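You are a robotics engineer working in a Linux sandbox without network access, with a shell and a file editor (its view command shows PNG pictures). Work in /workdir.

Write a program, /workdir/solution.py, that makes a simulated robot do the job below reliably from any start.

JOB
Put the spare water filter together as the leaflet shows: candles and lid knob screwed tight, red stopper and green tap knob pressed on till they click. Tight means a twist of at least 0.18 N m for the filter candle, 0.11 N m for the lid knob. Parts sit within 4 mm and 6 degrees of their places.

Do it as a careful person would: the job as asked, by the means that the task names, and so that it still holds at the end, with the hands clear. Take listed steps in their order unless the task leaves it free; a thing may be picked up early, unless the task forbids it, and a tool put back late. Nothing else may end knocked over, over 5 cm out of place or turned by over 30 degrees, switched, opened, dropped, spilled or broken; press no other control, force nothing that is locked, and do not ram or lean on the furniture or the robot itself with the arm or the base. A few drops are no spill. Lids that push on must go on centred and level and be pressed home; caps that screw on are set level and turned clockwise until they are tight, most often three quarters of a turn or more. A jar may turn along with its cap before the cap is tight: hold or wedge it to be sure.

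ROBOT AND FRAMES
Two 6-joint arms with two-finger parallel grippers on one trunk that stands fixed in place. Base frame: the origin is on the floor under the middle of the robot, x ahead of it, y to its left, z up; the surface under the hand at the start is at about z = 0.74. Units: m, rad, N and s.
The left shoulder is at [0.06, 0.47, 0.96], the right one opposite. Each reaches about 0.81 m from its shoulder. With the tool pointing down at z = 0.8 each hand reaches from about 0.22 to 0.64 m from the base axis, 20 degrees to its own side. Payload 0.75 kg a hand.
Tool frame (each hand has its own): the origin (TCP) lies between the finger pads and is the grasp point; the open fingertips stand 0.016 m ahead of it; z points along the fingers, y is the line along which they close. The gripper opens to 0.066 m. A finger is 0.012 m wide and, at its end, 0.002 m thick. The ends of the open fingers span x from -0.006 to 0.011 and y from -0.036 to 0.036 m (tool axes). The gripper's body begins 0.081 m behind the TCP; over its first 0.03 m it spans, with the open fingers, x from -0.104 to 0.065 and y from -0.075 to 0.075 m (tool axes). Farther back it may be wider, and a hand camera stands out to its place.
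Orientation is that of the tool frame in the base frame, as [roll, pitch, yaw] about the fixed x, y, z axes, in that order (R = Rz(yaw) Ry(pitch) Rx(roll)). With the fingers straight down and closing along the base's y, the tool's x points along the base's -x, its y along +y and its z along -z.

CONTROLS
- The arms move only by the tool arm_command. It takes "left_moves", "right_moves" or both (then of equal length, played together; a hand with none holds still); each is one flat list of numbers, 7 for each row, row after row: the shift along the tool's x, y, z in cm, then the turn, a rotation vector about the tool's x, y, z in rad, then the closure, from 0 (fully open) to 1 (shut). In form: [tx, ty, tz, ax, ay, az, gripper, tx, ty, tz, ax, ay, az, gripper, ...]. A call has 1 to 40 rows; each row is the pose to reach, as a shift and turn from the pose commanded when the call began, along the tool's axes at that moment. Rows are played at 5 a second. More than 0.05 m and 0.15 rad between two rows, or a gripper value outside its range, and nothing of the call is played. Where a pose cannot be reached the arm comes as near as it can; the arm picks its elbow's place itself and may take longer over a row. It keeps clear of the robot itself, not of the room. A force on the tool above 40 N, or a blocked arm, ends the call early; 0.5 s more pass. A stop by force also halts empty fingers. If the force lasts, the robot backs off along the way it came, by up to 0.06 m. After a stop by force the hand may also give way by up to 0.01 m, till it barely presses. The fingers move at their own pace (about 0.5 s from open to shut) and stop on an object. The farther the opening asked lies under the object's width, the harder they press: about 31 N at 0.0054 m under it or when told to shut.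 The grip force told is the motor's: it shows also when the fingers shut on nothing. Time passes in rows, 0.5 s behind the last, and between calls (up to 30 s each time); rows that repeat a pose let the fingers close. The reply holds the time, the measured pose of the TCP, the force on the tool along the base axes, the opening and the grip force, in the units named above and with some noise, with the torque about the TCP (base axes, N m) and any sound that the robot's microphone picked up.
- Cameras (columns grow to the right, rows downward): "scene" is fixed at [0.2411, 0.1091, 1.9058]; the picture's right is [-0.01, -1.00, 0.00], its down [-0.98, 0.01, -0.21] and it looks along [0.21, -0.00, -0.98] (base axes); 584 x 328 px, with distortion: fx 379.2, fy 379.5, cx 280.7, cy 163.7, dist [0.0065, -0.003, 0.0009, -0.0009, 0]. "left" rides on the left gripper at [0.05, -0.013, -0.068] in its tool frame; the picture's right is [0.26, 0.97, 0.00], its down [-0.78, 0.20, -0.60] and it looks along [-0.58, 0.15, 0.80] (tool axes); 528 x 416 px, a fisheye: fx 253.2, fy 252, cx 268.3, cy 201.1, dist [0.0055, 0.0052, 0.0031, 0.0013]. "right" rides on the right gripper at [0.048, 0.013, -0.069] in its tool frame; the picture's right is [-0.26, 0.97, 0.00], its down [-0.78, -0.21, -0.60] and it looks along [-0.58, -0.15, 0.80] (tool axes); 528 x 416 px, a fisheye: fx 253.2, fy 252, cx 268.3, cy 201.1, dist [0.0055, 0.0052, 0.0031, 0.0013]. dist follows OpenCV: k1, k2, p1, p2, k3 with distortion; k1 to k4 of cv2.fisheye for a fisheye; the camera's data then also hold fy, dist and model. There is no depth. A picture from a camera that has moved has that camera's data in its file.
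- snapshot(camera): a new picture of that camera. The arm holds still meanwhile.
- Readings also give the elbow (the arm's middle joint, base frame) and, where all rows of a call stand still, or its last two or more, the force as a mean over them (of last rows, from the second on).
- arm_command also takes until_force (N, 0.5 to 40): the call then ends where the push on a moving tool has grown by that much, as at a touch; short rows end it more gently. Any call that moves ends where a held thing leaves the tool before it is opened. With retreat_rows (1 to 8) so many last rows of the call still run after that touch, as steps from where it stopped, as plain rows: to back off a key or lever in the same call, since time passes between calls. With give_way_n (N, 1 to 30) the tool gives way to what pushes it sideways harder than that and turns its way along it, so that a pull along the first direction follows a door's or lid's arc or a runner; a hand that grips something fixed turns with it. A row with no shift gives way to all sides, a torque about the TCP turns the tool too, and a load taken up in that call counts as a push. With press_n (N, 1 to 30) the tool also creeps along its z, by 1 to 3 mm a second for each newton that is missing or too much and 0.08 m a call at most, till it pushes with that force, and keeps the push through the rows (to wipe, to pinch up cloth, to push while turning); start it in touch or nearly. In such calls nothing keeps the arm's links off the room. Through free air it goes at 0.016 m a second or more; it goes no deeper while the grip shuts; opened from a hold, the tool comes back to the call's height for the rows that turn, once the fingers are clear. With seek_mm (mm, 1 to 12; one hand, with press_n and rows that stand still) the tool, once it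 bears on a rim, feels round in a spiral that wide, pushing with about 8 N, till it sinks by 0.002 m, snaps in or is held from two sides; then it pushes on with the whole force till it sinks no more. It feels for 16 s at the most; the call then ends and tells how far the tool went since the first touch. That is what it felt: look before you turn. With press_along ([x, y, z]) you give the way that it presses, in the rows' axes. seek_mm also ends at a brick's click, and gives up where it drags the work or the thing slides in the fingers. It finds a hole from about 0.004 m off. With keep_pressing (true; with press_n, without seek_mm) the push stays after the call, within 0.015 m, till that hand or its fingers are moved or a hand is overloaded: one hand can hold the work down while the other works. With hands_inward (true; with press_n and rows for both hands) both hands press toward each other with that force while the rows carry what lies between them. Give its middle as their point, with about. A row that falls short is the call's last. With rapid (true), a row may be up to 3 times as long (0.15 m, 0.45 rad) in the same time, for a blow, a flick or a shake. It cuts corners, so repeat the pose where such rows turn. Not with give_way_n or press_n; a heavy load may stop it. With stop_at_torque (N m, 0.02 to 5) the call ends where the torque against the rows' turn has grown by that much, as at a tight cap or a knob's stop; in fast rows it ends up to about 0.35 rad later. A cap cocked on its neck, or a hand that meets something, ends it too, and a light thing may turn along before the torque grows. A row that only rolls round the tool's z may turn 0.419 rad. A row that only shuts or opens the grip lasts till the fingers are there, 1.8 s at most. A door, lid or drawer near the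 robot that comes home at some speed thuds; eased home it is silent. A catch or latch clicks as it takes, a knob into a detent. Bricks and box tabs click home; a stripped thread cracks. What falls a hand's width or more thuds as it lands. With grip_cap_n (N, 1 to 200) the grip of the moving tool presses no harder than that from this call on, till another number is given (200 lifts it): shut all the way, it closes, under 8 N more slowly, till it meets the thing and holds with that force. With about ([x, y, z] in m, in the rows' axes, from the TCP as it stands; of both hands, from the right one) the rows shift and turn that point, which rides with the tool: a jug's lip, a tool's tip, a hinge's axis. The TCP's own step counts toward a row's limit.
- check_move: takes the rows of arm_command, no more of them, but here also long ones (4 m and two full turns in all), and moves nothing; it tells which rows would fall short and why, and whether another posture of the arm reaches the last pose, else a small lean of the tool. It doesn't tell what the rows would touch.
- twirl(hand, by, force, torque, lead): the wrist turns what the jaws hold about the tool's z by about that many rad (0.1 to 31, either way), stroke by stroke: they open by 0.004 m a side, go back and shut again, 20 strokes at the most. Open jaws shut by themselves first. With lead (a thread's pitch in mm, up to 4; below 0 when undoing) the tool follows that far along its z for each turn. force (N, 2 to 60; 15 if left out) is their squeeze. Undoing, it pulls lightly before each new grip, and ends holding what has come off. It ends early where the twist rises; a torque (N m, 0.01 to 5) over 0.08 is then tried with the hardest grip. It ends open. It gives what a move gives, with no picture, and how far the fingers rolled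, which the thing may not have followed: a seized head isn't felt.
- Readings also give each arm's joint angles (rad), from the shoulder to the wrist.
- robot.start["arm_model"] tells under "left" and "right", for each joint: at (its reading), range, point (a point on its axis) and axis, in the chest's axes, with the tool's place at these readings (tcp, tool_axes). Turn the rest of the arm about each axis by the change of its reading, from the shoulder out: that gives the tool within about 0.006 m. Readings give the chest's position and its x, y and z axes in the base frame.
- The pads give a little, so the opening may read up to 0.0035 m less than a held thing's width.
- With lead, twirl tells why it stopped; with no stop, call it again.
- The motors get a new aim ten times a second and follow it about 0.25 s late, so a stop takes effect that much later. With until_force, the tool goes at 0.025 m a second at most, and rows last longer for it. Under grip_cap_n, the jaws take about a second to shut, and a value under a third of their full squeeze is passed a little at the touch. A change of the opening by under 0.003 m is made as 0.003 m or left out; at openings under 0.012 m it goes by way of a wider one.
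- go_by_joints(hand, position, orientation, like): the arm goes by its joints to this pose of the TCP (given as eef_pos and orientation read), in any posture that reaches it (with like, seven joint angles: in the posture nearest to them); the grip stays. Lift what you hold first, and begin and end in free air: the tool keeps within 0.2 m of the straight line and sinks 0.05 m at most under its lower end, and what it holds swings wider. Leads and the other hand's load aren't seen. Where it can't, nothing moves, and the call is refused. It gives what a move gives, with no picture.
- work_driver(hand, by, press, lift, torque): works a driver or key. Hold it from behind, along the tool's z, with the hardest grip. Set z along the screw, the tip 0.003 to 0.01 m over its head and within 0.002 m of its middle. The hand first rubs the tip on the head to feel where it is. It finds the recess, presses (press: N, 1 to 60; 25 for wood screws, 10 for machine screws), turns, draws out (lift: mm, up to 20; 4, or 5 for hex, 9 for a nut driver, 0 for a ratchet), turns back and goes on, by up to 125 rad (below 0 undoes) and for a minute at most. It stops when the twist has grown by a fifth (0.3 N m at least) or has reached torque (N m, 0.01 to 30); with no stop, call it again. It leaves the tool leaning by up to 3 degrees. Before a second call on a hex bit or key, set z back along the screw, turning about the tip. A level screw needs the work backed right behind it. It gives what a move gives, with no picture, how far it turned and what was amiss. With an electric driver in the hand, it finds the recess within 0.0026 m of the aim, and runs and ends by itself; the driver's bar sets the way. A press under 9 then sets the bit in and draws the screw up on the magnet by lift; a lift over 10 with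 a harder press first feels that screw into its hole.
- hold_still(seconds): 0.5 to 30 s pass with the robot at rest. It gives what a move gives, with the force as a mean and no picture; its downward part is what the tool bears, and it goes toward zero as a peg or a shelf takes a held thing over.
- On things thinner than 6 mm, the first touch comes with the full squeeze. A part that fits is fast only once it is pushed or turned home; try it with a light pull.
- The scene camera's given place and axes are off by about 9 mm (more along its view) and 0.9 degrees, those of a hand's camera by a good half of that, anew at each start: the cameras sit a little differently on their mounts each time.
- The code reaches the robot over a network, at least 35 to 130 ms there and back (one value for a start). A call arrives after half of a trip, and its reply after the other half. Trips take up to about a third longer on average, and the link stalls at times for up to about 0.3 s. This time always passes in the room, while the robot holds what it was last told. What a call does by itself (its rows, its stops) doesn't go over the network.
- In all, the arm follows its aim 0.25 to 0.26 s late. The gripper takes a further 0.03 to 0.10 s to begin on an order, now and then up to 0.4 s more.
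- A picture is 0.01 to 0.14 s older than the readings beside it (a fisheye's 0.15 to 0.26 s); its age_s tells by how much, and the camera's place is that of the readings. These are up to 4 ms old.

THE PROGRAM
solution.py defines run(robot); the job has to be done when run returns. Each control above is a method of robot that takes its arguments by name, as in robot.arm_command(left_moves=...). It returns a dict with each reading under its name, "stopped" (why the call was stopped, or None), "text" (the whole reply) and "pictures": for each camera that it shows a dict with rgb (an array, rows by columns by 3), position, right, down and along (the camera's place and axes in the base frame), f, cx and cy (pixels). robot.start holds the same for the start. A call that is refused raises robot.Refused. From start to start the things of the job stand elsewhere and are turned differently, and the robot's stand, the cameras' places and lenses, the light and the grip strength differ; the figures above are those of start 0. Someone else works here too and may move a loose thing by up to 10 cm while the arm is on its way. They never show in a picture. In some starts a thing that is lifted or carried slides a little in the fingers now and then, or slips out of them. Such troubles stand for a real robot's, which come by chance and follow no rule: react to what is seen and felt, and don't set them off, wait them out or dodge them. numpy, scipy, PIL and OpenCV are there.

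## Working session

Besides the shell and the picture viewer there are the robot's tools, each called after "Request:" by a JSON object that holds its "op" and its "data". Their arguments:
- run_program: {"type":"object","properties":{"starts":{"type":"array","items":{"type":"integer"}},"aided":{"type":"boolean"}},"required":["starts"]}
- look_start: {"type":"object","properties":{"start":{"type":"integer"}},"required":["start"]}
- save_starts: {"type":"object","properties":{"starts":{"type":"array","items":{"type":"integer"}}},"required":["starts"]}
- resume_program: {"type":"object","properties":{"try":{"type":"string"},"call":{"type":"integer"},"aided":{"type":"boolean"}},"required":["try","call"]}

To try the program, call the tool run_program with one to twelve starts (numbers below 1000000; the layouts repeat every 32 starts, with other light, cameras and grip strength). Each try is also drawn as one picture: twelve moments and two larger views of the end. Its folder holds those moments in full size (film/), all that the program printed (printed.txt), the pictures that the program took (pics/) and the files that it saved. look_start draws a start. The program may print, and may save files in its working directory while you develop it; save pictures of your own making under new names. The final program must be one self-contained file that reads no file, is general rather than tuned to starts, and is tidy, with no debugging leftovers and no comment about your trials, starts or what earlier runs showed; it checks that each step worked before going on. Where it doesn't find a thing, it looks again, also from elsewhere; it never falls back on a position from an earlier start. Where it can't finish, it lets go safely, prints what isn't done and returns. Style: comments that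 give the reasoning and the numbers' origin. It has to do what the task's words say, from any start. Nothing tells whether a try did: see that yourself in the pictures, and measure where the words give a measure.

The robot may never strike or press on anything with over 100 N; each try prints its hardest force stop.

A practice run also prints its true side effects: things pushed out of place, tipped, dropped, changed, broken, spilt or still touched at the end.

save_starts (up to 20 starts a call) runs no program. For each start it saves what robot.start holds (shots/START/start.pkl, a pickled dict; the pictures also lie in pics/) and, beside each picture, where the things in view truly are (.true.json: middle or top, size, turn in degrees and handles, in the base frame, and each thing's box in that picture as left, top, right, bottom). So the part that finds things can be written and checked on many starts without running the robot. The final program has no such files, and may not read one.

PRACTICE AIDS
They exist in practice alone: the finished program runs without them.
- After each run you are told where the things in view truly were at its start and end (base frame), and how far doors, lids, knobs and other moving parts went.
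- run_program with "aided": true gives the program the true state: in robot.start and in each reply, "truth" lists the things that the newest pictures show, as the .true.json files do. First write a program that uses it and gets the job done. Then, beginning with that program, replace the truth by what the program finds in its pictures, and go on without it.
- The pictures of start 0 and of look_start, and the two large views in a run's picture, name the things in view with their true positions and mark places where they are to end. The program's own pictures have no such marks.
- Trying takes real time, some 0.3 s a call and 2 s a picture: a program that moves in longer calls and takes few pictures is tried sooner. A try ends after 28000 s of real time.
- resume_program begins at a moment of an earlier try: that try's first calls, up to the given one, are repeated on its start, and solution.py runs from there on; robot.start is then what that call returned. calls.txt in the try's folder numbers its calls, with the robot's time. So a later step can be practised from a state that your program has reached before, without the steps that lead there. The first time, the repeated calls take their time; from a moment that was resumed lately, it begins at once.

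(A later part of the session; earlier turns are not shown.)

```bash
cd /workdir && sed -n 30,160p src/d_vision.py
```

```text
    "green": lambda u, v, l: every(over(-u, 0.15, 0.2), over(-v, 0.2, 0.1)),
}


def sample(image, pixels):
    flat = np.ascontiguousarray(pixels.reshape(-1, pixels.shape[-2], 2), np.float32)
    values = cv2.remap(image, flat, None, cv2.INTER_LINEAR, borderMode=cv2.BORDER_REPLICATE)
    return values.reshape(pixels.shape[:-1] + image.shape[2:])


class View:
    """A hand camera's picture, with the posture in which it was taken."""

    def __init__(self, arm, picture):
        self.arm, self.lens, self.opening = arm, picture, arm.width
        u, _, vt = np.linalg.svd(np.stack([picture["right"], picture["down"], picture["along"]], 1))
        self.q = arm.ideal_ik(pose(picture["position"], u @ vt) @ inv(GIVEN_MOUNT[arm.side]))
        self.rgb = cv2.GaussianBlur(picture["rgb"].astype(np.float32), (0, 0), 0.7)
        log = np.log(self.rgb + 6)
        u, v, l = log[..., 0] - log[..., 1], log[..., 2] - log[..., 1], log.mean(2)
        wood = (u - v > 0.35) & (l > 3.8) & (u > 0.05) & (u < 0.35)
        if wood.sum() > 15000:
            arm.cast = np.array([np.median(channel[wood]) for channel in (u, v, l)]) - WOOD
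        self.log = log
        self.uvl = [channel - np.float32(cast) for channel, cast in zip((u, v, l), arm.cast)]
        self.likeness = {}
        self.nudge = np.eye(4)
        self.mask_fingers()

    @property
    def camera(self):
        return self.nudge @ self.arm.fk(self.q) @ self.arm.mount

    def seen_from(self, thing):
        """A thing's pose in the camera's frame."""
        return inv(self.arm.mount if thing.arm is self.arm else self.camera) @ thing.T

    def like(self, colour):
        if colour not in self.likeness:
            self.likeness[colour] = COLOURS[colour](*self.uvl).astype(np.float32)
        return self.likeness[colour]

    def project(self, points):
        """Camera frame to pixels, by OpenCV's fisheye model."""
        lens, k = self.lens, self.lens["dist"]
        r = np.hypot(points[..., 0], points[..., 1]) + 1e-12
        t = np.minimum(np.arctan2(r, points[..., 2]), 1.5)
        s = t * t
        scale = t * (1 + s * (k[0] + s * (k[1] + s * (k[2] + s * k[3])))) / r
        return np.stack([lens["f"] * scale * points[..., 0] + lens["cx"],
                         lens["fy"] * scale * points[..., 1] + lens["cy"]], -1)

    def mask_fingers(self):
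        """`fingers` is 1 on the fingers; `usable` is 1 inside the lens's circle and clear of them."""
        mask = np.zeros(self.rgb.shape[:2], np.uint8)
        corners = finger_corners(self.opening, 2)
        rings = np.stack([corners, (corners + np.roll(corners, -1, 2)) / 2], 3).reshape(2, -1, 8, 3)
        for finger in np.round(16 * self.project(apply(inv(self.arm.mount), rings))).astype(np.int32):
            for a, b in zip(finger, finger[1:]):
                for k in range(8):
                    cv2.fillConvexPoly(mask, cv2.convexHull(np.array([a[k], a[k - 1], b[k], b[k - 1]])), 1, 8, 4)
        rows, columns = np.indices(mask.shape)
        self.lit = (np.hypot(columns - self.lens["cx"], rows - self.lens["cy"]) < 268).astype(np.float32)
        self.lit[:4] = self.lit[-4:] = self.lit[:, :4] = self.lit[:, -4:] = 0
        self.fingers = mask.astype(np.float32)
        self.usable = self.lit * (1 - cv2.dilate(mask, np.ones((7, 7), np.uint8)))

    def open_ground(self, world):
        """`usable` without what the tall things cover."""
        mask = self.usable.copy()
        for thing in world:
            if thing.kind in (CROCK, CHAMBER) and thing.arm is None:
                points = apply(self.seen_from(thing), thing.kind.solids[0].skin(15 * MM))
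                if points[:, 2].min() > 0:
                    cv2.fillConvexPoly(mask, cv2.convexHull(self.project(points).astype(np.int32)), 0)
        return mask

    def outline(self, thing, others):
        """The visible stretches of a thing's marks, and of the parts that are fast on it: (colour, points, outward
        directions) in the camera's frame."""
        T = self.seen_from(thing)
        middle = apply(T, thing.kind.middle)
        size = np.arcsin(min(1, thing.kind.reach / norm(middle)))
        if angle_between(middle, UP) > 1.05 + size:
            return []
        covers = [(inv(T), thing.kind)]
        for other in others:
            if other is not thing and other.arm in (None, self.arm):
                U = self.seen_from(other)
                there = apply(U, other.kind.middle)
                if (norm(there) - other.kind.reach < norm(middle) + thing.kind.reach
                        and angle_between(there, middle) < size + np.arcsin(min(1, other.kind.reach / norm(there)))):
                    covers.append((inv(U), other.kind))
        stretches = [stretch for part in others if part.fast and part.carrier is thing for stretch in self.outline(part, others)]
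        for mark in thing.marks:
            points, outward = mark.outline(inv(T)[:3, 3], max(1.5 * MM, 0.018 * norm(middle)))
            points, outward = apply(T, points), outward @ T[:3, :3].T
            clear = points + 0.8 * MM * (outward - unit(points))
            seen = np.ones(len(points), bool)
            for back, kind in covers:
                for solid in kind.solids:
                    seen[seen] = ~solid.hides(apply(back, clear[seen]), back[:3, 3])
            if seen.sum() > 2:
                stretches.append((mark.colour, points[seen], outward[seen]))
        return stretches

    def finger_outline(self):
        """The same for the fingers' own edges, which show where the camera sits on the hand."""
        corners = apply(inv(self.arm.mount), finger_corners(self.opening, 4)[:, :21])
        points = ((corners[:, 1:] + corners[:, :-1]) / 2).reshape(-1, 3)
        normal = unit(np.cross(np.diff(corners, axis=1).reshape(-1, 3), points))
        ahead, behind = (sample(self.fingers, self.project(points + s * normal * norm(points)[:, None]))
                         for s in (0.01, -0.01))
        rim = abs(ahead - behind) > 0.9
        return [("finger", points[rim], (normal * np.sign(behind - ahead)[:, None])[rim])]

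    def edges(self, colour, points, outward, reach):
        """Search across the outline, `reach` pixels either way, for where the colour ends.

        Returns how far out (pixels) the edge lies, how a point's shift changes that, and which points are in sight and
        which of those have an edge."""
        pixels = self.project(points)
        slopes = np.stack([(self.project(points + 1e-6 * e) - pixels) / 1e-6 for e in np.eye(3)], 2)
        along = np.einsum("nij,nj->ni", slopes, np.cross(unit(points), outward))
        normal = unit(along[:, ::-1] * [1, -1])
        normal *= np.sign(np.einsum("ni,nij,nj->n", normal, slopes, outward))[:, None]
        steps = np.arange(-reach - 4, reach + 4.01, 0.5)
        line = pixels[:, None] + steps[:, None] * normal[:, None]
        total = np.cumsum(np.c_[np.zeros(len(line)), sample(self.like(colour), line)], 1)
        j = np.arange(8, len(steps) - 8)
        drop = (total[:, j] - total[:, j - 6] - total[:, j + 7] + total[:, j + 1]) / 6
```

```bash
cd /workdir && cat src/e_plan.py
```

```text
# ----------------------------------------------------------------------------
# Planning: grasps, resting places, routes and the building site
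# ----------------------------------------------------------------------------

# The gripper's body in the tool frame (rail, motor, camera, wrist), and the middle line of the forearm.
BODY = np.vstack([Block((-28, -75, -105), (28, 75, -78)).skin(12 * MM),
                  Block((-118, -25, -135), (-28, 25, -92)).skin(15 * MM),
                  Block((44, -36, -97), (66, 36, -68)).skin(12 * MM), cylinder(40, -220, -135).skin(18 * MM)])
BODY_CORNERS = BODY[ConvexHull(BODY).vertices]
FOREARM_LINE, FOREARM_RADIUS = np.linspace(0.1, FOREARM, 6)[:, None] * UP, 0.04
# The plate on which the arms stand ends here, toward the table and upward.
PLATE_FRONT, PLATE_TOP = 0.18, 0.84
FAR = 0.07  # beyond this a gap is simply wide
TIP_ROOM = 1.5 * MM  # kept between the fingertips and the table
PARK = np.array([-0.1, -0.55, 1.9, 0, 1.75, 0])
TURNS = spin("z", np.arange(0, 360, 15) * DEG)
LEANS = np.r_[0, np.outer([5, 10, 20, 30, 35, 40, 45, 50, 60, 75, 90], [1, -1]).ravel()] * DEG
STACK = Kind("filter", [cylinder(81, 0, 245)])  # the room that the finished filter takes
HOP = 3.0  # the cost of setting a thing down and taking it anew, in units of Arm.strain


class Hold:
    """How a kind of thing is held, in mm: the point `pad` (tool x, z) goes to this radius and height on the thing,
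    which is `width` thick there, and the fingers open by `play` more. The hand may lean about the line of closing;
    when seating, by `lean` degrees at most. That line is level, or slants by `slant` degrees at most. The hand comes
    from the thing's top end, or from its foot if `end` is 180."""

    def __init__(self, radius, height, width, pad, lean=0, play=22, slant=8, end=0):
        self.width, self.lean, self.slant = width * MM, lean * DEG, slant * DEG
        self.opening = min(self.width + play * MM, FULL_OPENING)
        self.release = min(self.width + 10 * MM, FULL_OPENING)
        # The full squeeze comes 5.4 mm under the width, and the pads give by 3.5 mm; under 12 mm the jaws simply shut.
        self.squeeze = self.width - 10 * MM if width > 22 else 0
        sides = shift(y=np.unique([-radius, radius]) * MM, z=height * MM) @ spin("x", end * DEG)
        points = (TURNS[:, None] @ sides).reshape(-1, 4, 4)
        # Tool poses in the thing's frame, by lean and by direction.
        self.grasps = points @ (spin("y", np.pi - LEANS) @ shift(-pad[0] * MM, 0, -pad[1] * MM))[:, None]


# Parts that are screwed lie on the tool's axis (pad x = 0) and are held without lean, so that the wrist can turn them;
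# the candle by the fingertips, so that the fingers turn clear of the chamber's rim. A seal stays round if held by its wall.
HOLDS = {CROCK: Hold(75, 108, 6, (3, 2), 45), TAP_KNOB: Hold(0, 11, 23, (3, 6), 20),
         CARTRIDGE: Hold(0, 62, 44, (3, 3), 20), COLLAR: Hold(73.5, 14, 14.5, (3, 7), 30),
         CHAMBER: Hold(74, 84, 4, (3, 2), 30), STOPPER: Hold(0, 32, 14, (3, 8), 20), SEAL: Hold(14, 8, 9, (4.3, 12), 20, 14),
         CANDLE: Hold(0, 66, 34.5, (0, 9)), LID: Hold(0, 27, 22.5, (3, 8), 30), LID_KNOB: Hold(0, 11, 31, (0, 6))}
# Shallow holds with little play, which only serve to bring a thing out of a tight or far spot.
PINCHES = {TAP_KNOB: [Hold(0, 14, 23, (4, 12), play=12)], LID_KNOB: [Hold(0, 15, 31, (4, 12), play=12)],
           CARTRIDGE: [Hold(0, 66, 44, (4, 10), play=12)], SEAL: [Hold(0, 6, 33, (4, 11), play=15)],
           STOPPER: [Hold(0, height, 14, (4, 11), play=10, slant=31, end=end) for height in (18, 27, 36) for end in (0, 180)],
           CANDLE: [Hold(0, height, 35, (4, 10), play=12, slant=46, end=end) for height in (14, 40, 66) for end in (0, 180)]}


def hand_points(opening):
    return np.vstack([finger_corners(opening, 3).reshape(-1, 3), BODY])


def lean_of(T):
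    return np.arccos(np.clip(-T[..., 2, 2], -1, 1))


def off_table(T, opening):
    """Tool poses, raised as far as it takes to keep the fingertips off the table."""
    lowest = apply(T, finger_corners(opening, 1)[:, :3].reshape(-1, 3))[..., 2].min(-1)
    return shift(z=np.maximum(TABLE + TIP_ROOM - lowest, 0)) @ T


def gaps(points, things):
    """How far each point is from the things and from the robot's plate."""
    flat = points.reshape(-1, 3)
    gap = np.minimum(np.maximum(flat[:, 0] - PLATE_FRONT, flat[:, 2] - PLATE_TOP), FAR)
    for thing in things:
        offset = flat - thing.middle
        near = np.flatnonzero(np.einsum("ni,ni->n", offset, offset) < (thing.kind.reach + FAR) ** 2)
        if len(near):
            gap[near] = np.minimum(gap[near], thing.distance(flat[near]))
    return gap.reshape(points.shape[:-1])


def arm_gaps(arm, q, riding, things):
    """For each posture the gaps of the points that ride with the tool, and of the forearm; then the lowest height."""
    chain = arm.chain(q + arm.offsets)
    points, forearm = apply(arm.base @ chain[-1], riding), apply(arm.base @ chain[2], FOREARM_LINE)
    to_trunk = np.maximum(norm((points - arm.shoulder)[..., :2]) - 0.1, points[..., 2] - arm.shoulder[2] - 0.05)
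    return (np.c_[np.minimum(gaps(points, things), to_trunk), gaps(forearm, things) - FOREARM_RADIUS],
            points[..., 2].min(1) - TABLE)


def reach_cost(arm, T, hold):
    """How good tool poses are for an arm. It must also reach 3 cm higher, keep its body off the table and not lean so
    far that the camera looks over the work; and it had best point straight down."""
    cost = np.full(T.shape[:-2], np.inf)
    ok = (abs(T[..., 2, 1]) < np.sin(hold.slant)) & (T[..., 2, 0] > -0.75)
    ok[ok] = apply(T[ok], BODY_CORNERS)[..., 2].min(-1) > TABLE + 0.008
    T = T[ok]
    cost[ok] = (np.maximum(arm.strain(arm.ik(T)), arm.strain(arm.ik(shift(z=0.03) @ T)))
                + (lean_of(T) / (30 * DEG)) ** 2)
    return cost


def pose_cost(arm, T, hold, opening, things):
    """reach_cost, plus a cost for all that comes within 1 cm of the hand, there or on the last 3 cm down. The
    gripper's body is known less exactly than the fingers, so it counts as 5 mm larger."""
    cost = reach_cost(arm, T, hold)
    for height in (0, 0.03):
        ok = np.isfinite(cost)
        if ok.any():
            gap, _ = arm_gaps(arm, arm.ik(shift(z=height) @ T[ok]), hand_points(opening), things)
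            gap[:, -len(BODY) - len(FOREARM_LINE):] -= 5 * MM
            cost[ok] += np.where(gap.min(1) > 0.5 * MM, 0.15 * (np.clip(1 - gap / 0.01, 0, 1) ** 3).sum(1), np.inf)
    return cost


def footprint(points):
    """The cells under the hull of these points."""
    cells = np.round((points[:, :2] - CELLS[0, 0, :2]) / CELL)[:, ::-1].astype(np.int32)
    return cv2.fillConvexPoly(np.zeros(CELLS.shape[:2], np.uint8), cv2.convexHull(cells), 1)


def room_beside(taken):
    return CELL * cv2.distanceTransform((taken == 0).astype(np.uint8), cv2.DIST_L2, 5)


def cell_of(place):
    index = np.round((place[..., :2] - CELLS[0, 0, :2]) / CELL).astype(int)
    return tuple(np.moveaxis(np.clip(index, 0, np.array(CELLS.shape[:2]) - 1), -1, 0))


class Seat:
    """Where a thing belongs: a pose in its carrier's frame (or the base frame). If keyed, its turn matters too."""

    def __init__(self, carrier, offset, keyed=False):
        self.carrier, self.offset, self.keyed = carrier, offset, keyed

    @property
    def T(self):
        return self.offset if self.carrier is None else self.carrier.T @ self.offset


class Move:
    """One pick and place: the cheapest of a hold's grasps (or of those given), and the seat or resting place that it leads to."""

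    def __init__(self, thing, arm, hold, costs, target, grasps=None):
        self.thing, self.arm, self.hold, self.target, self.cost = thing, arm, hold, target, costs.min()
        self.grasp = (hold.grasps if grasps is None else grasps)[np.unravel_index(costs.argmin(), costs.shape)]

    @property
    def tool(self):
        return off_table(self.thing.T @ self.grasp, self.hold.opening)


def cheapest(moves):
    return min((move for move in moves if np.isfinite(move.cost)), key=lambda move: move.cost, default=None)


class Planner:
    def __init__(self, arms):
        self.arms, self.world, self.table = arms, [], None

    def standing(self, *without):
        return [thing for thing in self.world if thing.arm is None and thing not in without]

    def things(self, kind):
        return [thing for thing in self.world if thing.kind is kind]

    def costs_at(self, arm, thing, hold, T, opening, without=None):
        """pose_cost of each grasp on the thing, were it to lie at T. The table must not keep the pads off the thing."""
        tools = off_table(T @ hold.grasps, opening)
        raised = (tools - T @ hold.grasps)[..., 2, 3]
        cost = pose_cost(arm, tools, hold, opening, self.standing(thing, without) + [Thing(thing.kind, T)])
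        return np.where(raised < max(4.5 * MM, hold.width / 5), cost + (raised / (4 * MM)) ** 2, np.inf)

    def resting_places(self, thing):
        """Seats where a thing can be set down: free spots on the table, and the holder's free holes if it has a stud.
        Spots where it has rested before are left out, so that no plan goes round in a circle."""
        kind, others = thing.kind, self.standing(thing)
        rest = shift(*-apply(kind.rests[0], kind.middle)[:2]) @ kind.rests[0]
        upright = rest[2, 2] > 0.9
        taken = sum(footprint(apply(other.T, other.kind.skin)) for other in others)
        room = np.minimum(room_beside(taken), self.table + (0.01 if upright else -0.01)) - (kind.radius if upright else kind.reach)
        for spot in thing.rested:
            room[norm((CELLS - spot)[..., :2]) < 0.03] = 0
        step = 5 if upright else 9
        # 3 cm of room lets the fingers in from any side; the big parts are taken by their tops and need less.
        cells = CELLS[::step, ::step][((room > (0.012 if kind.reach > 0.07 else 0.03)) & (CELLS[..., 0] < 0.62))[::step, ::step]]
        seats = [Seat(None, shift(*cell) @ turn @ rest) for cell in cells for turn in TURNS[::24 if upright else 3]]
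        for holder in [] if upright else self.things(HOLDER):
            holes = [Seat(holder, hole @ shift(z=-kind.stud)) for hole in HOLDER_HOLES]
            seats += [hole for hole in holes if gaps(hole.T[:3, 3] + np.array([[0, 0, 0.03]]),
                                                     self.standing(thing, holder)).min() > 0.025]
        return seats

    def next_move(self, thing, seat=None, takers=(), keep_clear=None):
        """The first move on the cheapest way of a thing to its seat.

        One grasp does not always serve: a thing may have to change hands, or be stood up, so it may rest on the way.
        Without a seat, it is to end where one of the takers can take it and the map keep_clear allows it."""
        hold = HOLDS[thing.kind]
        pick = {arm: self.costs_at(arm, thing, hold, thing.T, hold.opening) for arm in self.arms}
        finish = {arm: np.full(hold.grasps.shape[:2], np.inf) for arm in self.arms}
        if seat:
            fit = abs(LEANS) <= hold.lean + 1e-6
            for arm in self.arms:
                finish[arm][fit] = self.costs_at(arm, thing, hold, seat.T, hold.release)[fit]
            if not np.isfinite(list(finish.values())).any():
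                return self.make_room(thing, seat.T, [hold])
        moves = [Move(thing, arm, hold, pick[arm] + (finish[arm] if seat and seat.keyed else finish[arm].min(1)[:, None]), seat)
                 for arm in self.arms]
        if min(move.cost for move in moves) > HOP + 1:
            moves += self.detours(thing, pick, finish, takers, keep_clear)
        return (cheapest(moves) or self.way_out(thing, norm(CELLS - thing.middle) - 0.06)
                or self.make_room(thing, thing.T, [hold] + PINCHES.get(thing.kind, [])))

    def detours(self, thing, pick, finish, takers, keep_clear):
        """Moves for next_move that lead by way of a resting place. A thing is round, so all that a grasp carries from
        one place to the next is its lean, and the cost from each place on comes out of a few rounds of minima."""
        hold, places = HOLDS[thing.kind], self.resting_places(thing)
        if not places or not np.isfinite(list(pick.values())).any():
            return []
        poses = np.array([place.T for place in places])
        tools = poses[:, None, None] @ hold.grasps[:, ::1 if poses[0, 2, 2] < 0.9 else 3]
        detour = norm(poses[:, :2, 3] - thing.middle[:2])[:, None]
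        cost = {arm: reach_cost(arm, tools, hold).min(2) + detour for arm in self.arms}
        stay = np.full(len(places), np.inf)
        if takers:
            allowed = keep_clear[cell_of(apply(poses, thing.kind.middle))] > thing.kind.reach + 0.015
            stay[allowed] = np.min([cost[arm][allowed].min(1) for arm in takers], 0)
        checked = np.zeros(len(places), bool)
        while True:
            onward = stay
            for _ in range(3):
                carried = {arm: np.minimum(finish[arm].min(1), HOP + (cost[arm] + onward[:, None]).min(0)) for arm in cost}
                onward = np.min([stay] + [(cost[arm] + carried[arm]).min(1) for arm in cost], 0)
            totals = [HOP + (pick[arm].min(1) + cost[arm]).min(1) + onward for arm in cost]
            side, k = np.unravel_index(np.argmin(totals), np.shape(totals))
            if checked[k] or not np.isfinite(totals[side][k]):
                arm = self.arms[side]
                return [Move(thing, arm, hold, HOP + pick[arm] + cost[arm][k][:, None] + onward[k], places[k])]
            # So far that place was judged by reach alone; now its neighbours count too.
            checked[k] = True
            for arm in cost:
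                cost[arm][k] = self.costs_at(arm, thing, hold, poses[k], hold.opening).min(1) + detour[k]
            if np.isfinite(stay[k]):
                stay[k] = min(cost[arm][k].min() for arm in takers)

    def way_out(self, thing, keep_clear):
        """A move, by any hold, to an open place where the thing is easy to take and the map keep_clear allows it."""
        proper = HOLDS[thing.kind]
        places = [place for place in self.resting_places(thing)
                  if not place.carrier and keep_clear[cell_of(apply(place.T, thing.kind.middle))] > thing.kind.reach + 0.015]
        if not places:
            return None
        poses = np.array([place.T for place in places])
        tools = poses[:, None, None] @ proper.grasps[np.isin(abs(LEANS), (0, 90 * DEG)), ::3]
        crowding = np.maximum(1 - gaps(poses[:, :3, 3] + 0.02 * UP, self.standing(thing)) / FAR, 0)
        moves = []
        for arm in self.arms:
            ease = reach_cost(arm, tools, proper).min((1, 2)) + 3 * norm(poses[:, :3, 3] - thing.middle) + crowding
            for hold in [proper] + PINCHES.get(thing.kind, []):
                pick = self.costs_at(arm, thing, hold, thing.T, hold.opening) + (hold is not proper)
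                if np.isfinite(pick).any():
                    rough = ease + (pick.min(1) + reach_cost(arm, poses[:, None, None] @ hold.grasps[:, ::3], hold).min(2)).min(1)
                    for k in np.argsort(rough)[:8]:
                        put = self.costs_at(arm, thing, hold, poses[k], hold.opening).min(1)
                        moves.append(Move(thing, arm, hold, pick + put[:, None] + ease[k], places[k]))
        return cheapest(moves)

    def make_room(self, thing, T, holds):
        """A move that takes away what keeps the hands from a thing at T; if no single thing does, the nearest one."""
        spot = apply(T, thing.kind.middle)
        loose = [other for other in self.standing(thing) if other.kind in HOLDS and other.kind is not CROCK and not other.fitted]
        loose.sort(key=lambda other: norm(other.middle - spot) - other.kind.reach)
        for other in loose[:4]:
            best = cheapest(Move(Thing(thing.kind, T), arm, hold, self.costs_at(arm, thing, hold, T, hold.opening, other), None)
                            for arm in self.arms for hold in holds)
            move = best and self.way_out(other, room_beside(footprint(apply(best.tool, hand_points(best.hold.opening)))))
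            if move:
                return move
        move = loose and norm(loose[0].middle - spot) < 0.15 and self.way_out(loose[0], norm(CELLS - spot) - 0.08)
        if not move:
            raise Trouble(f"no way was found to take the {thing.name} where it has to go")
        return move

    def seating_turn(self, arm, seat):
        """The seat, turned about its axis as suits the arm and its present hold best, or None if no turn does."""
        thing = arm.held
        turns = np.eye(4)[None] if seat.keyed else spin("z", np.arange(0, 360, 5) * DEG)
        tools = seat.T @ turns @ inv(thing.T)
        cost = pose_cost(arm, tools, thing.hold, thing.hold.release, self.standing())
        if not np.isfinite(cost.min()):
            return None
        if thing.kind in (CANDLE, LID_KNOB) and seat.carrier and seat.carrier.fitted:
            cost += 0.3 * arm.sign * np.nan_to_num(arm.ik(tools)[:, 5])  # room for a long first stroke of screwing
        return Seat(seat.carrier, seat.offset @ turns[cost.argmin()], seat.keyed)

    def place_aside(self, arm):
        """The nearest resting place that suits the present hold on a thing."""
        thing, places = arm.held, self.resting_places(arm.held)
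        poses = np.array([place.T for place in places]).reshape(-1, 1, 4, 4)
        cost = reach_cost(arm, poses @ TURNS @ inv(thing.T), thing.hold).min(1) + 3 * norm(poses[:, 0, :3, 3] - arm.tool[:3, 3])
        for k in np.argsort(cost)[:20]:
            if self.seating_turn(arm, places[k]):
                return places[k]
        raise Trouble(f"there is no place to put the {thing.name} down")

    def column(self, arm, T):
        """Postures from T upward in steps of 2.5 cm; where reach runs out, the hand leans away from the shoulder."""
        outward = np.arctan2(*(T[:2, 3] - arm.shoulder[:2])[::-1])
        leans = shift(*T[:3, 3]) @ spin("z", outward) @ spin("y", -np.arange(0, 50, 2.5) * DEG) @ spin("z", -outward)
        q = arm.ik(shift(z=np.arange(0, 0.23, 0.025))[:, None] @ leans @ shift(*-T[:3, 3]) @ T)
        strain = arm.strain(q) + 0.1 * np.arange(len(leans))
        postures = [q[0, 0]]
        for level, costs in zip(q[1:], strain[1:]):
            if not np.isfinite(costs.min()) or abs(level[costs.argmin()] - postures[-1]).max() > 0.6:
                break
            postures.append(level[costs.argmin()])
        return np.array(postures)

    def route(self, arm, goal):
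        """A way to the tool pose goal as three lines of postures: up, across and down."""
        things, riding = self.standing(), hand_points(arm.width)
        if arm.held:
            skin = arm.held.kind.skin
            riding = np.vstack([riding, apply(arm.held.T, skin[::len(skin) // 400 + 1])])

        def across(a, b):
            """The cost of a straight line of postures. It keeps 2 cm from things, as the arm trails and sags by about
            1 cm, and if long stays 11 cm over the table, above all that somebody may have moved unseen."""
            length = norm(np.diff(apply(arm.fk(np.linspace(a, b, 9)), BODY[::40]), axis=0)).max(1).sum()
            gap, height = arm_gaps(arm, np.linspace(a, b, int(length / 0.012) + 2), riding, things)
            need = min(0.02, 0.002 + length / 4)
            if min(gap.min(), height.min()) < need / 3:
                return np.inf
            return length + 50 * max(need - gap.min(), 0) + 10 * max(min(0.11, length / 2) - height.min(), 0)

        ends = []
        for T in (arm.tool, goal):
            postures = self.column(arm, T)
            gap = arm_gaps(arm, postures, riding, things)[0].min(1)
            blocked = np.flatnonzero(gap < min(gap[0], 2 * MM) - 1.5 * MM)
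            ends.append(postures[:blocked[0]] if len(blocked) else postures)
        up, down = ends
        best = (np.inf, 0, 0, [])
        for i, j in sorted(np.ndindex(len(up), len(down)), key=sum):
            if 0.025 * (i + j) + norm(arm.fk(up[i])[:3, 3] - arm.fk(down[j])[:3, 3]) < best[0] - 0.05:
                best = min(best, (0.025 * (i + j) + across(up[i], down[j]), i, j, []))
        if best[0] > 1.2:
            # No good straight line: try by way of a posture that is drawn in and high.
            for share, (shoulder, elbow, pitch) in ((s, p) for s in (0.5, 0, 1) for p in ((-0.5, 1.6, 1.6), (-0.7, 1.4, 1.7))):
                via = up[-1] + share * (down[-1] - up[-1])
                via[1:5] = shoulder, elbow, 0, pitch
                cost = 0.025 * (len(up) + len(down)) + across(up[-1], via) + across(via, down[-1])
                if cost < best[0]:
                    best = (cost, len(up) - 1, len(down) - 1, [via])
        cost, i, j, via = best
        if not np.isfinite(cost):
            raise Mishap(f"the {arm.side} arm has no free way")
        return up[1:i + 1], np.array(via + [down[j]]), down[:j][::-1]

    def viewpoint(self, place, distance=0.13, arms=None, unlike=()):
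        """An arm and a tool pose from which a place shows ahead of the fingers, from another side than `unlike` views."""
        leans = np.concatenate([np.eye(4)[None]] + [TURNS[::2] @ spin("y", a * DEG) for a in (15, 30, 45)])
        axes = (leans[:, None] @ spin("y", np.pi) @ TURNS[::2]).reshape(-1, 4, 4)
        tools = np.concatenate([shift(*place) @ axes @ shift(-0.02, 0, -distance - more) for more in (0, 0.06)])
        options = []
        for arm in arms or self.arms:
            q, eyes = arm.ik(tools), (tools @ arm.mount)[:, :3, 3]
            cost = (arm.strain(q) + (angle_between(eyes - place, UP) / (30 * DEG)) ** 2 + 8 * norm(eyes - place)
                    + 0.1 * abs(q - arm.q).sum(1) + 0.5 * (abs(arm.q - PARK).max() < 0.1))
            for view in unlike:
                cost += 4 * np.exp(-(angle_between(eyes - place, view.camera[:3, 3] - place) / (20 * DEG)) ** 2)
            for k in np.argsort(np.nan_to_num(cost, nan=np.inf))[:40]:
                if np.isfinite(cost[k]):
                    gap, height = arm_gaps(arm, q[k][None], hand_points(FULL_OPENING), self.standing())
                    hidden = any(solid.hides(apply(inv(thing.T), place[None]), apply(inv(thing.T), eyes[k]))[0]
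                                 for thing in self.standing() if thing.distance(place[None])[0] > 2 * MM
                                 for solid in thing.kind.solids)
                    if min(gap.min(), height[0] - 0.02) > 0.02:
                        options.append((cost[k] + 5 * hidden, arm, tools[k]))
        if not options:
            return None
        return min(options, key=lambda option: option[0])[1:]

    def in_the_way(self, crock, site):
        """The things that must move before the crock is drawn to the site, each with the arms that are to take it
        later and a map of where it may go: those on the crock's way, and those the finished filter would put out of reach."""
        room, stack = self.swept(crock, site), [Thing(STACK, shift(*site))]
        found = []
        for thing in self.standing(crock):
            if thing.kind in HOLDS and not thing.fitted:
                hold = HOLDS[thing.kind]
                # The lid knob needs the right arm, which alone can point down over the site.
                takers = self.arms if thing.kind in (TAP_KNOB, CARTRIDGE, COLLAR, LID) else self.arms[1:]
                tools = off_table(thing.T @ hold.grasps, hold.opening)
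                early = thing.kind in (TAP_KNOB, CARTRIDGE, COLLAR, CHAMBER)
                now = min(pose_cost(arm, tools, hold, hold.opening, []).min() for arm in self.arms)
                later = min(pose_cost(arm, tools, hold, hold.opening, [] if early else stack).min() for arm in takers)
                if room[footprint(apply(thing.T, thing.kind.skin)) > 0].min(initial=1) < 0.012 or later > now + 2:
                    aside = np.minimum(room, norm(CELLS - site) - 0.17)
                    found.append((thing, takers, aside * ((CELLS[..., 1] < site[1]) | (len(takers) > 1))))
        return sorted(found, key=lambda entry: entry[0].middle[1])  # from the right, which frees the middle for handing over

    def swept(self, crock, site):
        """For each cell, its distance from the ground over which the crock and its tap slide to the site."""
        taken = 0
        for solids in (crock.kind.solids[:1], TAP):
            skin = apply(crock.T, np.vstack([solid.skin(20 * MM) for solid in solids]))
            taken = taken | footprint(np.vstack([skin, skin + site - crock.T[:3, 3] * [1, 1, 0] - TABLE * UP]))
        return room_beside(taken)

    def choose_site(self, crock):
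        """Where to build. A hand that points down reaches 0.55 m at the height of the lid knob, and the sockets lie 3 cm
        off the middle, so the site should be within 0.49 m of the right shoulder, and then as near the left as can be."""
        peg = apply(crock.T, PEG[:3, 3]) - crock.T[:3, 3]
        right, left = (norm((CELLS - SHOULDER[side])[..., :2]) for side in ("right", "left"))
        cost = (np.maximum(right - 0.47, 0) / 0.025) ** 2 + (np.maximum(left - 0.57, 0) / 0.05) ** 2
        cost[(self.table < CROCK.radius + 5 * MM) | (CELLS[..., 0] < PLATE_FRONT + max(0.11, 0.045 - peg[0]))] = np.inf
        prints = {thing: footprint(apply(thing.T, thing.kind.skin)) > 0 for thing in self.standing(crock)}
        options = []
        for k in np.argsort(cost[::2, ::2], None)[:150]:
            site, total = CELLS[::2, ::2].reshape(-1, 3)[k], cost[::2, ::2].flat[k]
            room = self.swept(crock, site)
            for thing, cells in prints.items():
                gap = room[cells].min(initial=1)
                if thing.kind in HOLDS:
                    total += (gap < 0.012) * (3 if thing.kind.reach > 0.07 else 1)
                else:
                    total += np.inf if gap < 0.008 else max(0.035 - gap, 0) / 0.01
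            options.append((total, k))
        total, k = min(options)
        if not np.isfinite(total):
            raise Trouble("there is no room to build within the arms' reach")
        return CELLS[::2, ::2].reshape(-1, 3)[k]

    def drag_leg(self, crock, site):
        """The grasp (as a move) and the shift that bring the crock farthest toward the site. The grasp is on the
        leading side of the rim, so that the crock trails straight behind it."""
        way, hold = (site - crock.T[:3, 3]) * [1, 1, 0], HOLDS[CROCK]
        leading = hold.grasps[abs(LEANS) <= hold.lean + 1e-6]
        leading = leading[(abs(leading[..., 1, 1]) > 0.999) & (leading[..., 1, 3] > 0)]  # those on the +y side
        headings = np.arctan2(way[1], way[0]) - np.pi / 2 + np.array([0, 8, -8]) * DEG
        tools = (shift(*crock.T[:3, 3]) @ spin("z", headings)[:, None] @ leading).reshape(-1, 4, 4)
        shares, options = np.linspace(0, 1, 11), []
        others = [thing for thing in self.standing() if thing.root is not crock]
        for arm in self.arms:
            cost = np.array([pose_cost(arm, shift(*way * share) @ tools, hold, hold.opening, others) for share in shares])
            cost += np.repeat([0, 0.5, 0.5], len(leading))
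            worst = np.maximum.accumulate(cost) + 40 * norm(way) * (1 - shares[:, None]) + HOP * (shares[:, None] < 1)
            leg = way * shares[1 + worst[1:].min(1).argmin()]
            options.append((Move(crock, arm, hold, worst[1:].min(0), None, inv(crock.T) @ tools), leg))
        move, leg = min(options, key=lambda option: option[0].cost)
        if not np.isfinite(move.cost):
            raise Trouble("no arm can draw the crock nearer")
        return move, leg
```

```bash
cd /workdir && cat src/f_hands.py
```

```text
# ----------------------------------------------------------------------------
# Looking, taking and setting down
# ----------------------------------------------------------------------------

# Tool places (x, y, z), yaws and leans from which the right hand's camera sees its half of the table from all sides; the
# left hand takes the mirror image. They differ in every joint, which is what shows the joints' offsets.
SURVEY = [(0.24, -0.50, 0.99, -0.2, 0.0), (0.46, -0.56, 0.96, 1.5, 0.0), (0.50, -0.38, 0.98, -0.5, -0.1),
          (0.42, -0.30, 0.96, 0.9, 0.45), (0.30, -0.28, 1.08, 0.5, -0.25), (0.20, -0.22, 0.98, 0.0, 0.1),
          (0.27, -0.06, 0.98, 1.0, 0.0), (0.43, -0.10, 0.98, -1.2, -0.1), (0.44, -0.13, 0.97, 2.5, -0.2)]
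SEEN = 0.22  # the least score of match() that shows a thing to be there
# Freedoms for adjust(): a thing that was seen before, one seen a moment ago, one that may sit askew on its seat, and one
# in the hand, which the pads centre and square up.
NEARBY = np.array([2 * MM, 2 * MM, 1.5 * MM, 0.01, 0.01, 0.05])
JUST_SEEN = np.array([0.7 * MM, 0.7 * MM, 0.7 * MM, 0.003, 0.003, 0.01])
ASKEW = np.array([3 * MM, 3 * MM, 3 * MM, 0.04, 0.04, 0.1])
IN_HAND = np.array([1.5 * MM, 0.7 * MM, 1 * MM, 0.007, 0.01, 0.01])
# Where a hole is felt for, from where it is seen. The holes leave about 1 mm of play all round.
PECKS = np.vstack([np.zeros(3), 1.6 * MM * circle(6), 3 * MM * circle(10)])
# The push while screwing (N). With a friction of 0.35 at the chamber's radius it keeps the chamber or the lid from
# turning along up to 0.4 N m, twice the twist asked for.
PUSH = 16


def upright(T):
    return shift(*T[:3, 3]) @ spin("z", np.arctan2(T[1, 0], T[0, 0]))


class Hands(Planner):
    def __init__(self, robot):
        self.link = Link(robot)
        super().__init__([Arm(self.link, side) for side in ("left", "right")])

    # Moving

    def travel(self, arm, T):
        """Take the tool to T, with the other arm out of the way."""
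        for other in self.arms:
            if other is not arm:
                self.park(other)
        self.go(arm, T)
        arm.settle(T, 2 * MM)

    def park(self, arm):
        if abs(arm.q - PARK).max() > 0.1:
            self.go(arm, arm.fk(PARK))

    def go(self, arm, T):
        for line, speed in zip(self.route(arm, T), (0.025, 0.04, 0.02)):
            stopped = len(line) and arm.follow(arm.lead(line), speed)
            if stopped:
                raise Mishap(f"the {arm.side} arm was stopped: {stopped}")

    def lower(self, arm, T, near=5 * MM, force=6):
        """Go down to T, or till something bears with that force. Returns how far above T the tool stays.

        Friction sets the robot's own gentle stops off in free air, so from `near` on the arm goes in steps of 1.3 mm,
        each of which adds 8 N at most."""
        point = np.zeros(3) if arm.held is None else arm.held.T[:3, 3]
        goal = apply(T, point)

        def height():
            return apply(arm.tool, point)[2] - goal[2]

        if height() > near + 2 * MM and arm.glide(shift(z=near) @ T, until_force=15):
            return height()
        free = arm.load
        for _ in range(int(height() / MM) + 6):
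            before = height()
            if before < 0.6 * MM or arm.sink(point, goal, min(before, 1.3 * MM)):
                break
            if arm.load - free > force and before - height() < 0.6 * MM:
                break
        return height()

    def above(self, arm, T, height):
        """T raised by that height, or by as much of it as the arm reaches."""
        raised = shift(z=np.linspace(height, 0, 6)) @ T
        return raised[np.argmax(np.isfinite(arm.strain(arm.ik(raised))))]

    # Looking

    def look(self, arm):
        arm.play(arm.aim[None])  # the picture is older than the readings, so the arm has to be at rest before it
        return View(arm, self.link.call("snapshot", camera=arm.side)["pictures"][arm.side])

    def views_of(self, place, count, distance=0.13, arms=None):
        views = []
        for _ in range(count):
            choice = self.viewpoint(place, distance, arms, views)
            if choice:
                self.travel(*choice)
                choice[0].grip(FULL_OPENING)
                views.append(self.look(choice[0]))
        return views

    def look_round(self):
        places = [np.array([x, y, TABLE + 0.03]) for y in (0.45, 0.25, 0.08, -0.08, -0.25, -0.45) for x in (0.32, 0.56)]
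        return [view for place in places for view in self.views_of(place, 1, 0.18)]

    def survey(self):
        views = []
        for arm in self.arms:
            arm.follow([PARK])
        for arm in self.arms:
            for x, y, z, yaw, lean in SURVEY:
                arm.follow([arm.ik(shift(x, y * arm.sign, z) @ spin("z", yaw * arm.sign) @ spin("y", np.pi - lean))])
                views.append(self.look(arm))
            arm.follow([arm.ik(shift(0.35, -0.3 * arm.sign, 1.05) @ spin("y", np.pi)), PARK])
        self.world, missing, self.table = first_sight(views, self.arms)
        if missing:
            missing = share_out(self.look_round(), missing, self.world, self.table > 5 * MM)
        for kind in missing:
            if kind is not LEAFLET:
                raise Trouble(f"the {kind.name} is not to be found")

    def sighted(self, thing, views, freedom=NEARBY, span=10 * MM, least=SEEN):
        """Refit a thing near where it is believed to be. If it does not show there, the belief is left as it was."""
        before, best = thing.T, (-1, thing.T)
        for reach in (0, span)[:1 + (span > 0)]:
            thing.T = before
            match(views, thing, self.world, reach, span / 4 + MM)
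            adjust(views, {thing: freedom}, self.world, (16, 10, 5, 3, 2)[thing.arm is None:])
            score = match(views, thing, self.world)
            if score > best[0] + 0.1:
                best = (score, thing.T)
        thing.score = best[0]
        thing.T = best[1] if thing.score > least else before
        return thing.score > least

    def confirm(self, thing, views, freedom=NEARBY, span=10 * MM):
        if not self.sighted(thing, views, freedom, span):
            self.find_again(thing)
            raise Mishap(f"the {thing.name} was not where it had been")

    def orient(self, thing):
        """See how the crock or the chamber is turned; the chamber's sockets show from well above it only."""
        views = self.views_of(apply(thing.T, [0, 0, 0.12 if thing.kind is CROCK else 0.01]), 2, 0.13 if thing.kind is CROCK else 0.2)
        self.confirm(thing, views, ON_TABLE, 0.03)
        find_turn(views, thing, self.world)
        self.sighted(thing, views, ON_TABLE, 0)

    def find_again(self, thing):
        """Look for a thing that is not where it was believed to be: near there first, then over the whole table."""
        last = thing.middle * [1, 1, 0] + TABLE * UP
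        views = self.views_of(apply(thing.T, thing.kind.middle) + thing.kind.height / 2 * UP, 3, 0.17)
        group = [other for other in self.world if other.root is thing.root]
        if len(group) > 1:
            # Things that sit on each other are moved together, so the whole group is tried at all places nearby.
            before = thing.root.T
            twin = Thing(thing.kind, thing.T)
            match(views, twin, [other for other in self.world if other not in group], 0.11, 5 * MM)
            thing.root.T = twin.T @ inv(thing.T) @ before
            if self.sighted(thing, views):
                return
            thing.root.T = before
        others = [other for other in self.world if other is not thing]
        if (share_out(views, [thing.kind], others, (self.table > 5 * MM) & (norm(CELLS - last) < 0.2))
                and share_out(self.look_round(), [thing.kind], others, self.table > 5 * MM)):
            raise Trouble(f"the {thing.name} is not to be found")
        thing.put(others[-1].T)
        thing.marks, thing.fitted = thing.kind.marks, False

    # Taking and setting down

    def grasp(self, move):
        """Close the fingers on a thing, after a look at it from 5 cm over the grasp."""
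        arm, thing, hold = move.arm, move.thing, move.hold
        self.travel(arm, self.above(arm, move.tool, 0.05))
        arm.grip(hold.opening)
        self.confirm(thing, [self.look(arm)])
        arm.settle(self.above(arm, move.tool, 0.02))
        if self.lower(arm, move.tool) > 3 * MM:
            raise Mishap(f"the hand met something on its way to the {thing.name}")
        arm.trim(np.zeros(3), move.tool[:3, 3], 1.2 * MM)
        self.close_on(arm, thing, hold)

    def close_on(self, arm, thing, hold):
        arm.grip(hold.squeeze)
        if not -6 * MM < arm.width - hold.width < 4 * MM:
            arm.grip(hold.opening)
            raise Mishap(f"the fingers did not close on the {thing.name}")
        arm.grip_width = arm.width

    def take(self, move):
        """Grasp a thing, lift it and see how it lies in the hand."""
        arm, thing = move.arm, move.thing
        self.grasp(move)
        # What hangs to one side of the pads may pivot between them; what hangs straight below them keeps its tilt.
        thing.freedom = IN_HAND * ([1, 1, 1, 3, 5, 3] if thing.lies or thing.kind.reach > 0.07 else 1)
        held = inv(arm.tool) @ thing.T
        # The pads bring the place that they hold to the middle between them.
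        thing.put(shift(y=-apply(held, move.grasp[:3, 3])[1]) @ held, arm=arm)
        arm.held, thing.hold = thing, move.hold
        arm.glide(self.above(arm, arm.tool, 0.03), 0.01)
        self.look_in_hand(arm)

    def check_hold(self, arm):
        if arm.width < arm.grip_width - 2.5 * MM:
            raise Mishap(f"the {arm.held.name} slipped out of the fingers")

    def look_in_hand(self, arm):
        view = self.look(arm)
        self.check_hold(arm)
        self.sighted(arm.held, [view], arm.held.freedom, span=0, least=0.05)
        return view

    def let_go(self, arm, seat):
        thing = arm.held
        arm.relax()
        thing.put(arm.tool @ thing.T)
        arm.held = None
        self.back_off(arm)
        thing.put(seat.T, seat.carrier)

    def back_off(self, arm):
        """Open the fingers as far as leaves them the most room, and rise off what they held."""
        way = self.column(arm, arm.tool)[:2]
        openings = np.minimum(arm.width + np.arange(8, 25, 2) * MM, FULL_OPENING)
        room = [gaps(apply(arm.fk(way), finger_corners(opening, 3).reshape(-1, 3)), self.standing()).min()
                for opening in openings]
        arm.grip(openings[np.argmax(room)])
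        arm.glide(arm.fk(way[-1]), 0.008)

    def hover(self, arm, seat, depth):
        """Carry the held thing to a place over a seat that takes it `depth` deep, with a look at both from clear above
        the carrier and another from close by. Returns the seat as turned to suit the hand."""
        thing, carrier = arm.held, seat.carrier
        seat = self.seating_turn(arm, seat)
        if seat is None:
            raise Mishap(f"the {thing.name} lies awkwardly in the hand")
        heights = [depth + 0.015]
        if carrier and carrier.kind.height - seat.offset[2, 3] > 0.03:
            heights.insert(0, carrier.kind.height - seat.offset[2, 3] + 0.015)
        for height in heights:
            self.travel(arm, self.above(arm, seat.T @ inv(thing.T), height))
            view = self.look_in_hand(arm)
            if carrier and not self.sighted(carrier, [view], JUST_SEEN, span=0, least=0.12) and carrier.in_sight > 50:
                raise Mishap(f"the {carrier.name} is not where it was")
        return seat

    def feel_in(self, arm, seat, depth, proud=0.0):
        """Lower the held thing into a seat that takes it `depth` deep, but for the last `proud` of that. Where it lands
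        on the rim, it is lifted and tried a little to the side; dragging it over the rim would turn it in the fingers."""
        thing = arm.held
        for offset in PECKS:
            goal = shift(*offset) @ seat.T
            T = goal @ inv(thing.T)
            arm.settle(shift(z=depth + 4 * MM) @ T)
            arm.trim(thing.T[:3, 3], goal[:3, 3])
            height = self.lower(arm, shift(z=-5 * MM) @ T, depth + 9 * MM) - 5 * MM
            self.check_hold(arm)
            if height < -4.3 * MM:
                raise Mishap(f"nothing is under the {thing.name}")
            if height < (depth + proud) / 2:
                return
            arm.relax()
            arm.glide(shift(z=6 * MM) @ arm.tool)
        raise Mishap(f"the {thing.name} does not go in")

    def set_down(self, arm, place):
        thing = arm.held
        thing.rested.append(apply(place.T, thing.kind.middle))
        depth = thing.kind.stud if place.carrier else 0
        place = self.hover(arm, place, depth)
        if place.carrier:
            self.feel_in(arm, place, depth)
        elif self.lower(arm, shift(z=-3 * MM) @ place.T @ inv(thing.T), 8 * MM, 4) > 9 * MM:
            raise Mishap(f"something is under the {thing.name}")
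        self.let_go(arm, place)

    def free_hands(self):
        """After a mishap: lift the hands off the work, put down what they hold and look for what they have lost."""
        for arm in self.arms:
            thing = arm.held
            if thing:
                arm.relax()
                arm.glide(self.above(arm, arm.tool, 0.025), 0.008)
            elif abs(arm.q - PARK).max() > 0.1:
                arm.relax()
                self.back_off(arm)
            if thing and arm.width < arm.grip_width - 2.5 * MM:
                thing.put(shift(*arm.tool[:2, 3], TABLE) @ thing.kind.rests[0])
                arm.held = None
                self.find_again(thing)
            elif thing:
                self.set_down(arm, self.place_aside(arm))

    # Fastening

    def press(self, arm, most):
        """Press the held thing straight down, 2 N harder each time, till it snaps in."""
        start, lead, heard = arm.tool, arm.aim - arm.q, len(self.link.sounds)
        for force in np.arange(2, 1.5 * most, 2):
            sunk = start[2, 3] - arm.tool[2, 3]
            if "snap" in self.link.sounds[heard:] or arm.load > most or sunk > 6 * MM:
                break
            arm.nudge(arm.ik(shift(z=-sunk) @ start) + lead + arm.spring(force))
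        if "snap" not in self.link.sounds[heard:]:
            raise Mishap(f"the {arm.held.name} did not click")

    def turning(self, arm, centre, angles, push=PUSH):
        """Aims that turn the held part on by these angles, clockwise about the upright through centre, and push it down."""
        part = arm.tool @ arm.held.T
        lag = arm.sign * (arm.aim - arm.sag - arm.q)[5]
        parts = shift(*(centre - part[:3, 3])[:2]) @ upright(part) @ spin("z", -lag - np.asarray(angles))
        return arm.ik(parts @ inv(arm.held.T)) + arm.sag + arm.spring(push)

    def regrip(self, arm, centre):
        """Wind the wrist back. The fingers open by 3 mm a side only, since the chamber's rim is near."""
        thing = arm.held
        arm.relax()
        part = shift(*centre[:2], (arm.tool @ thing.T)[2, 3])
        arm.grip(thing.hold.width + 6 * MM)
        arm.follow([np.r_[arm.aim[:5], -2.6 * arm.sign]])
        arm.trim(np.zeros(3), centre)
        self.close_on(arm, thing, thing.hold)
        thing.T = inv(arm.tool) @ part

    def screw(self, arm, tight):
        """Turn the held part down its thread till it takes the twist `tight`, on top of what it takes to run free.

        The twist rises by about 1.2 N m a rad at the end, and the robot's stop comes 0.2 rad late; so that stop only
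        says when to go on in steps of 0.04 rad, each with a reading at rest."""
        thing, centre = arm.held, (arm.tool @ arm.held.T)[:3, 3]
        idle, careful, sunk = [0.05], 0, 0.0
        for stroke in range(12):
            arm.nudge(self.turning(arm, centre, 0))
            top, first = arm.tool[2, 3], arm.q[5]
            while arm.sign * arm.q[5] < (2.75 if careful else 2.3):
                if careful:
                    stopped = arm.nudge(self.turning(arm, centre, 0.04))
                else:
                    count = min(14, int((2.55 - arm.sign * arm.q[5]) / 0.11))
                    stopped = arm.play(self.turning(arm, centre, 0.11 * np.arange(1, count + 1)), free=False, stop_at_torque=0.14)
                self.check_hold(arm)
                excess = arm.twist - np.median(idle)
                if careful and excess > tight:
                    return sunk + top - arm.tool[2, 3]
                if stopped or excess > 0.06:
                    careful = 4
                elif careful:
                    careful -= 1
                else:
                    idle.append(arm.twist)
            sunk += top - arm.tool[2, 3]
            self.regrip(arm, centre)
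        raise Trouble(f"the {thing.name} does not get tight")
```

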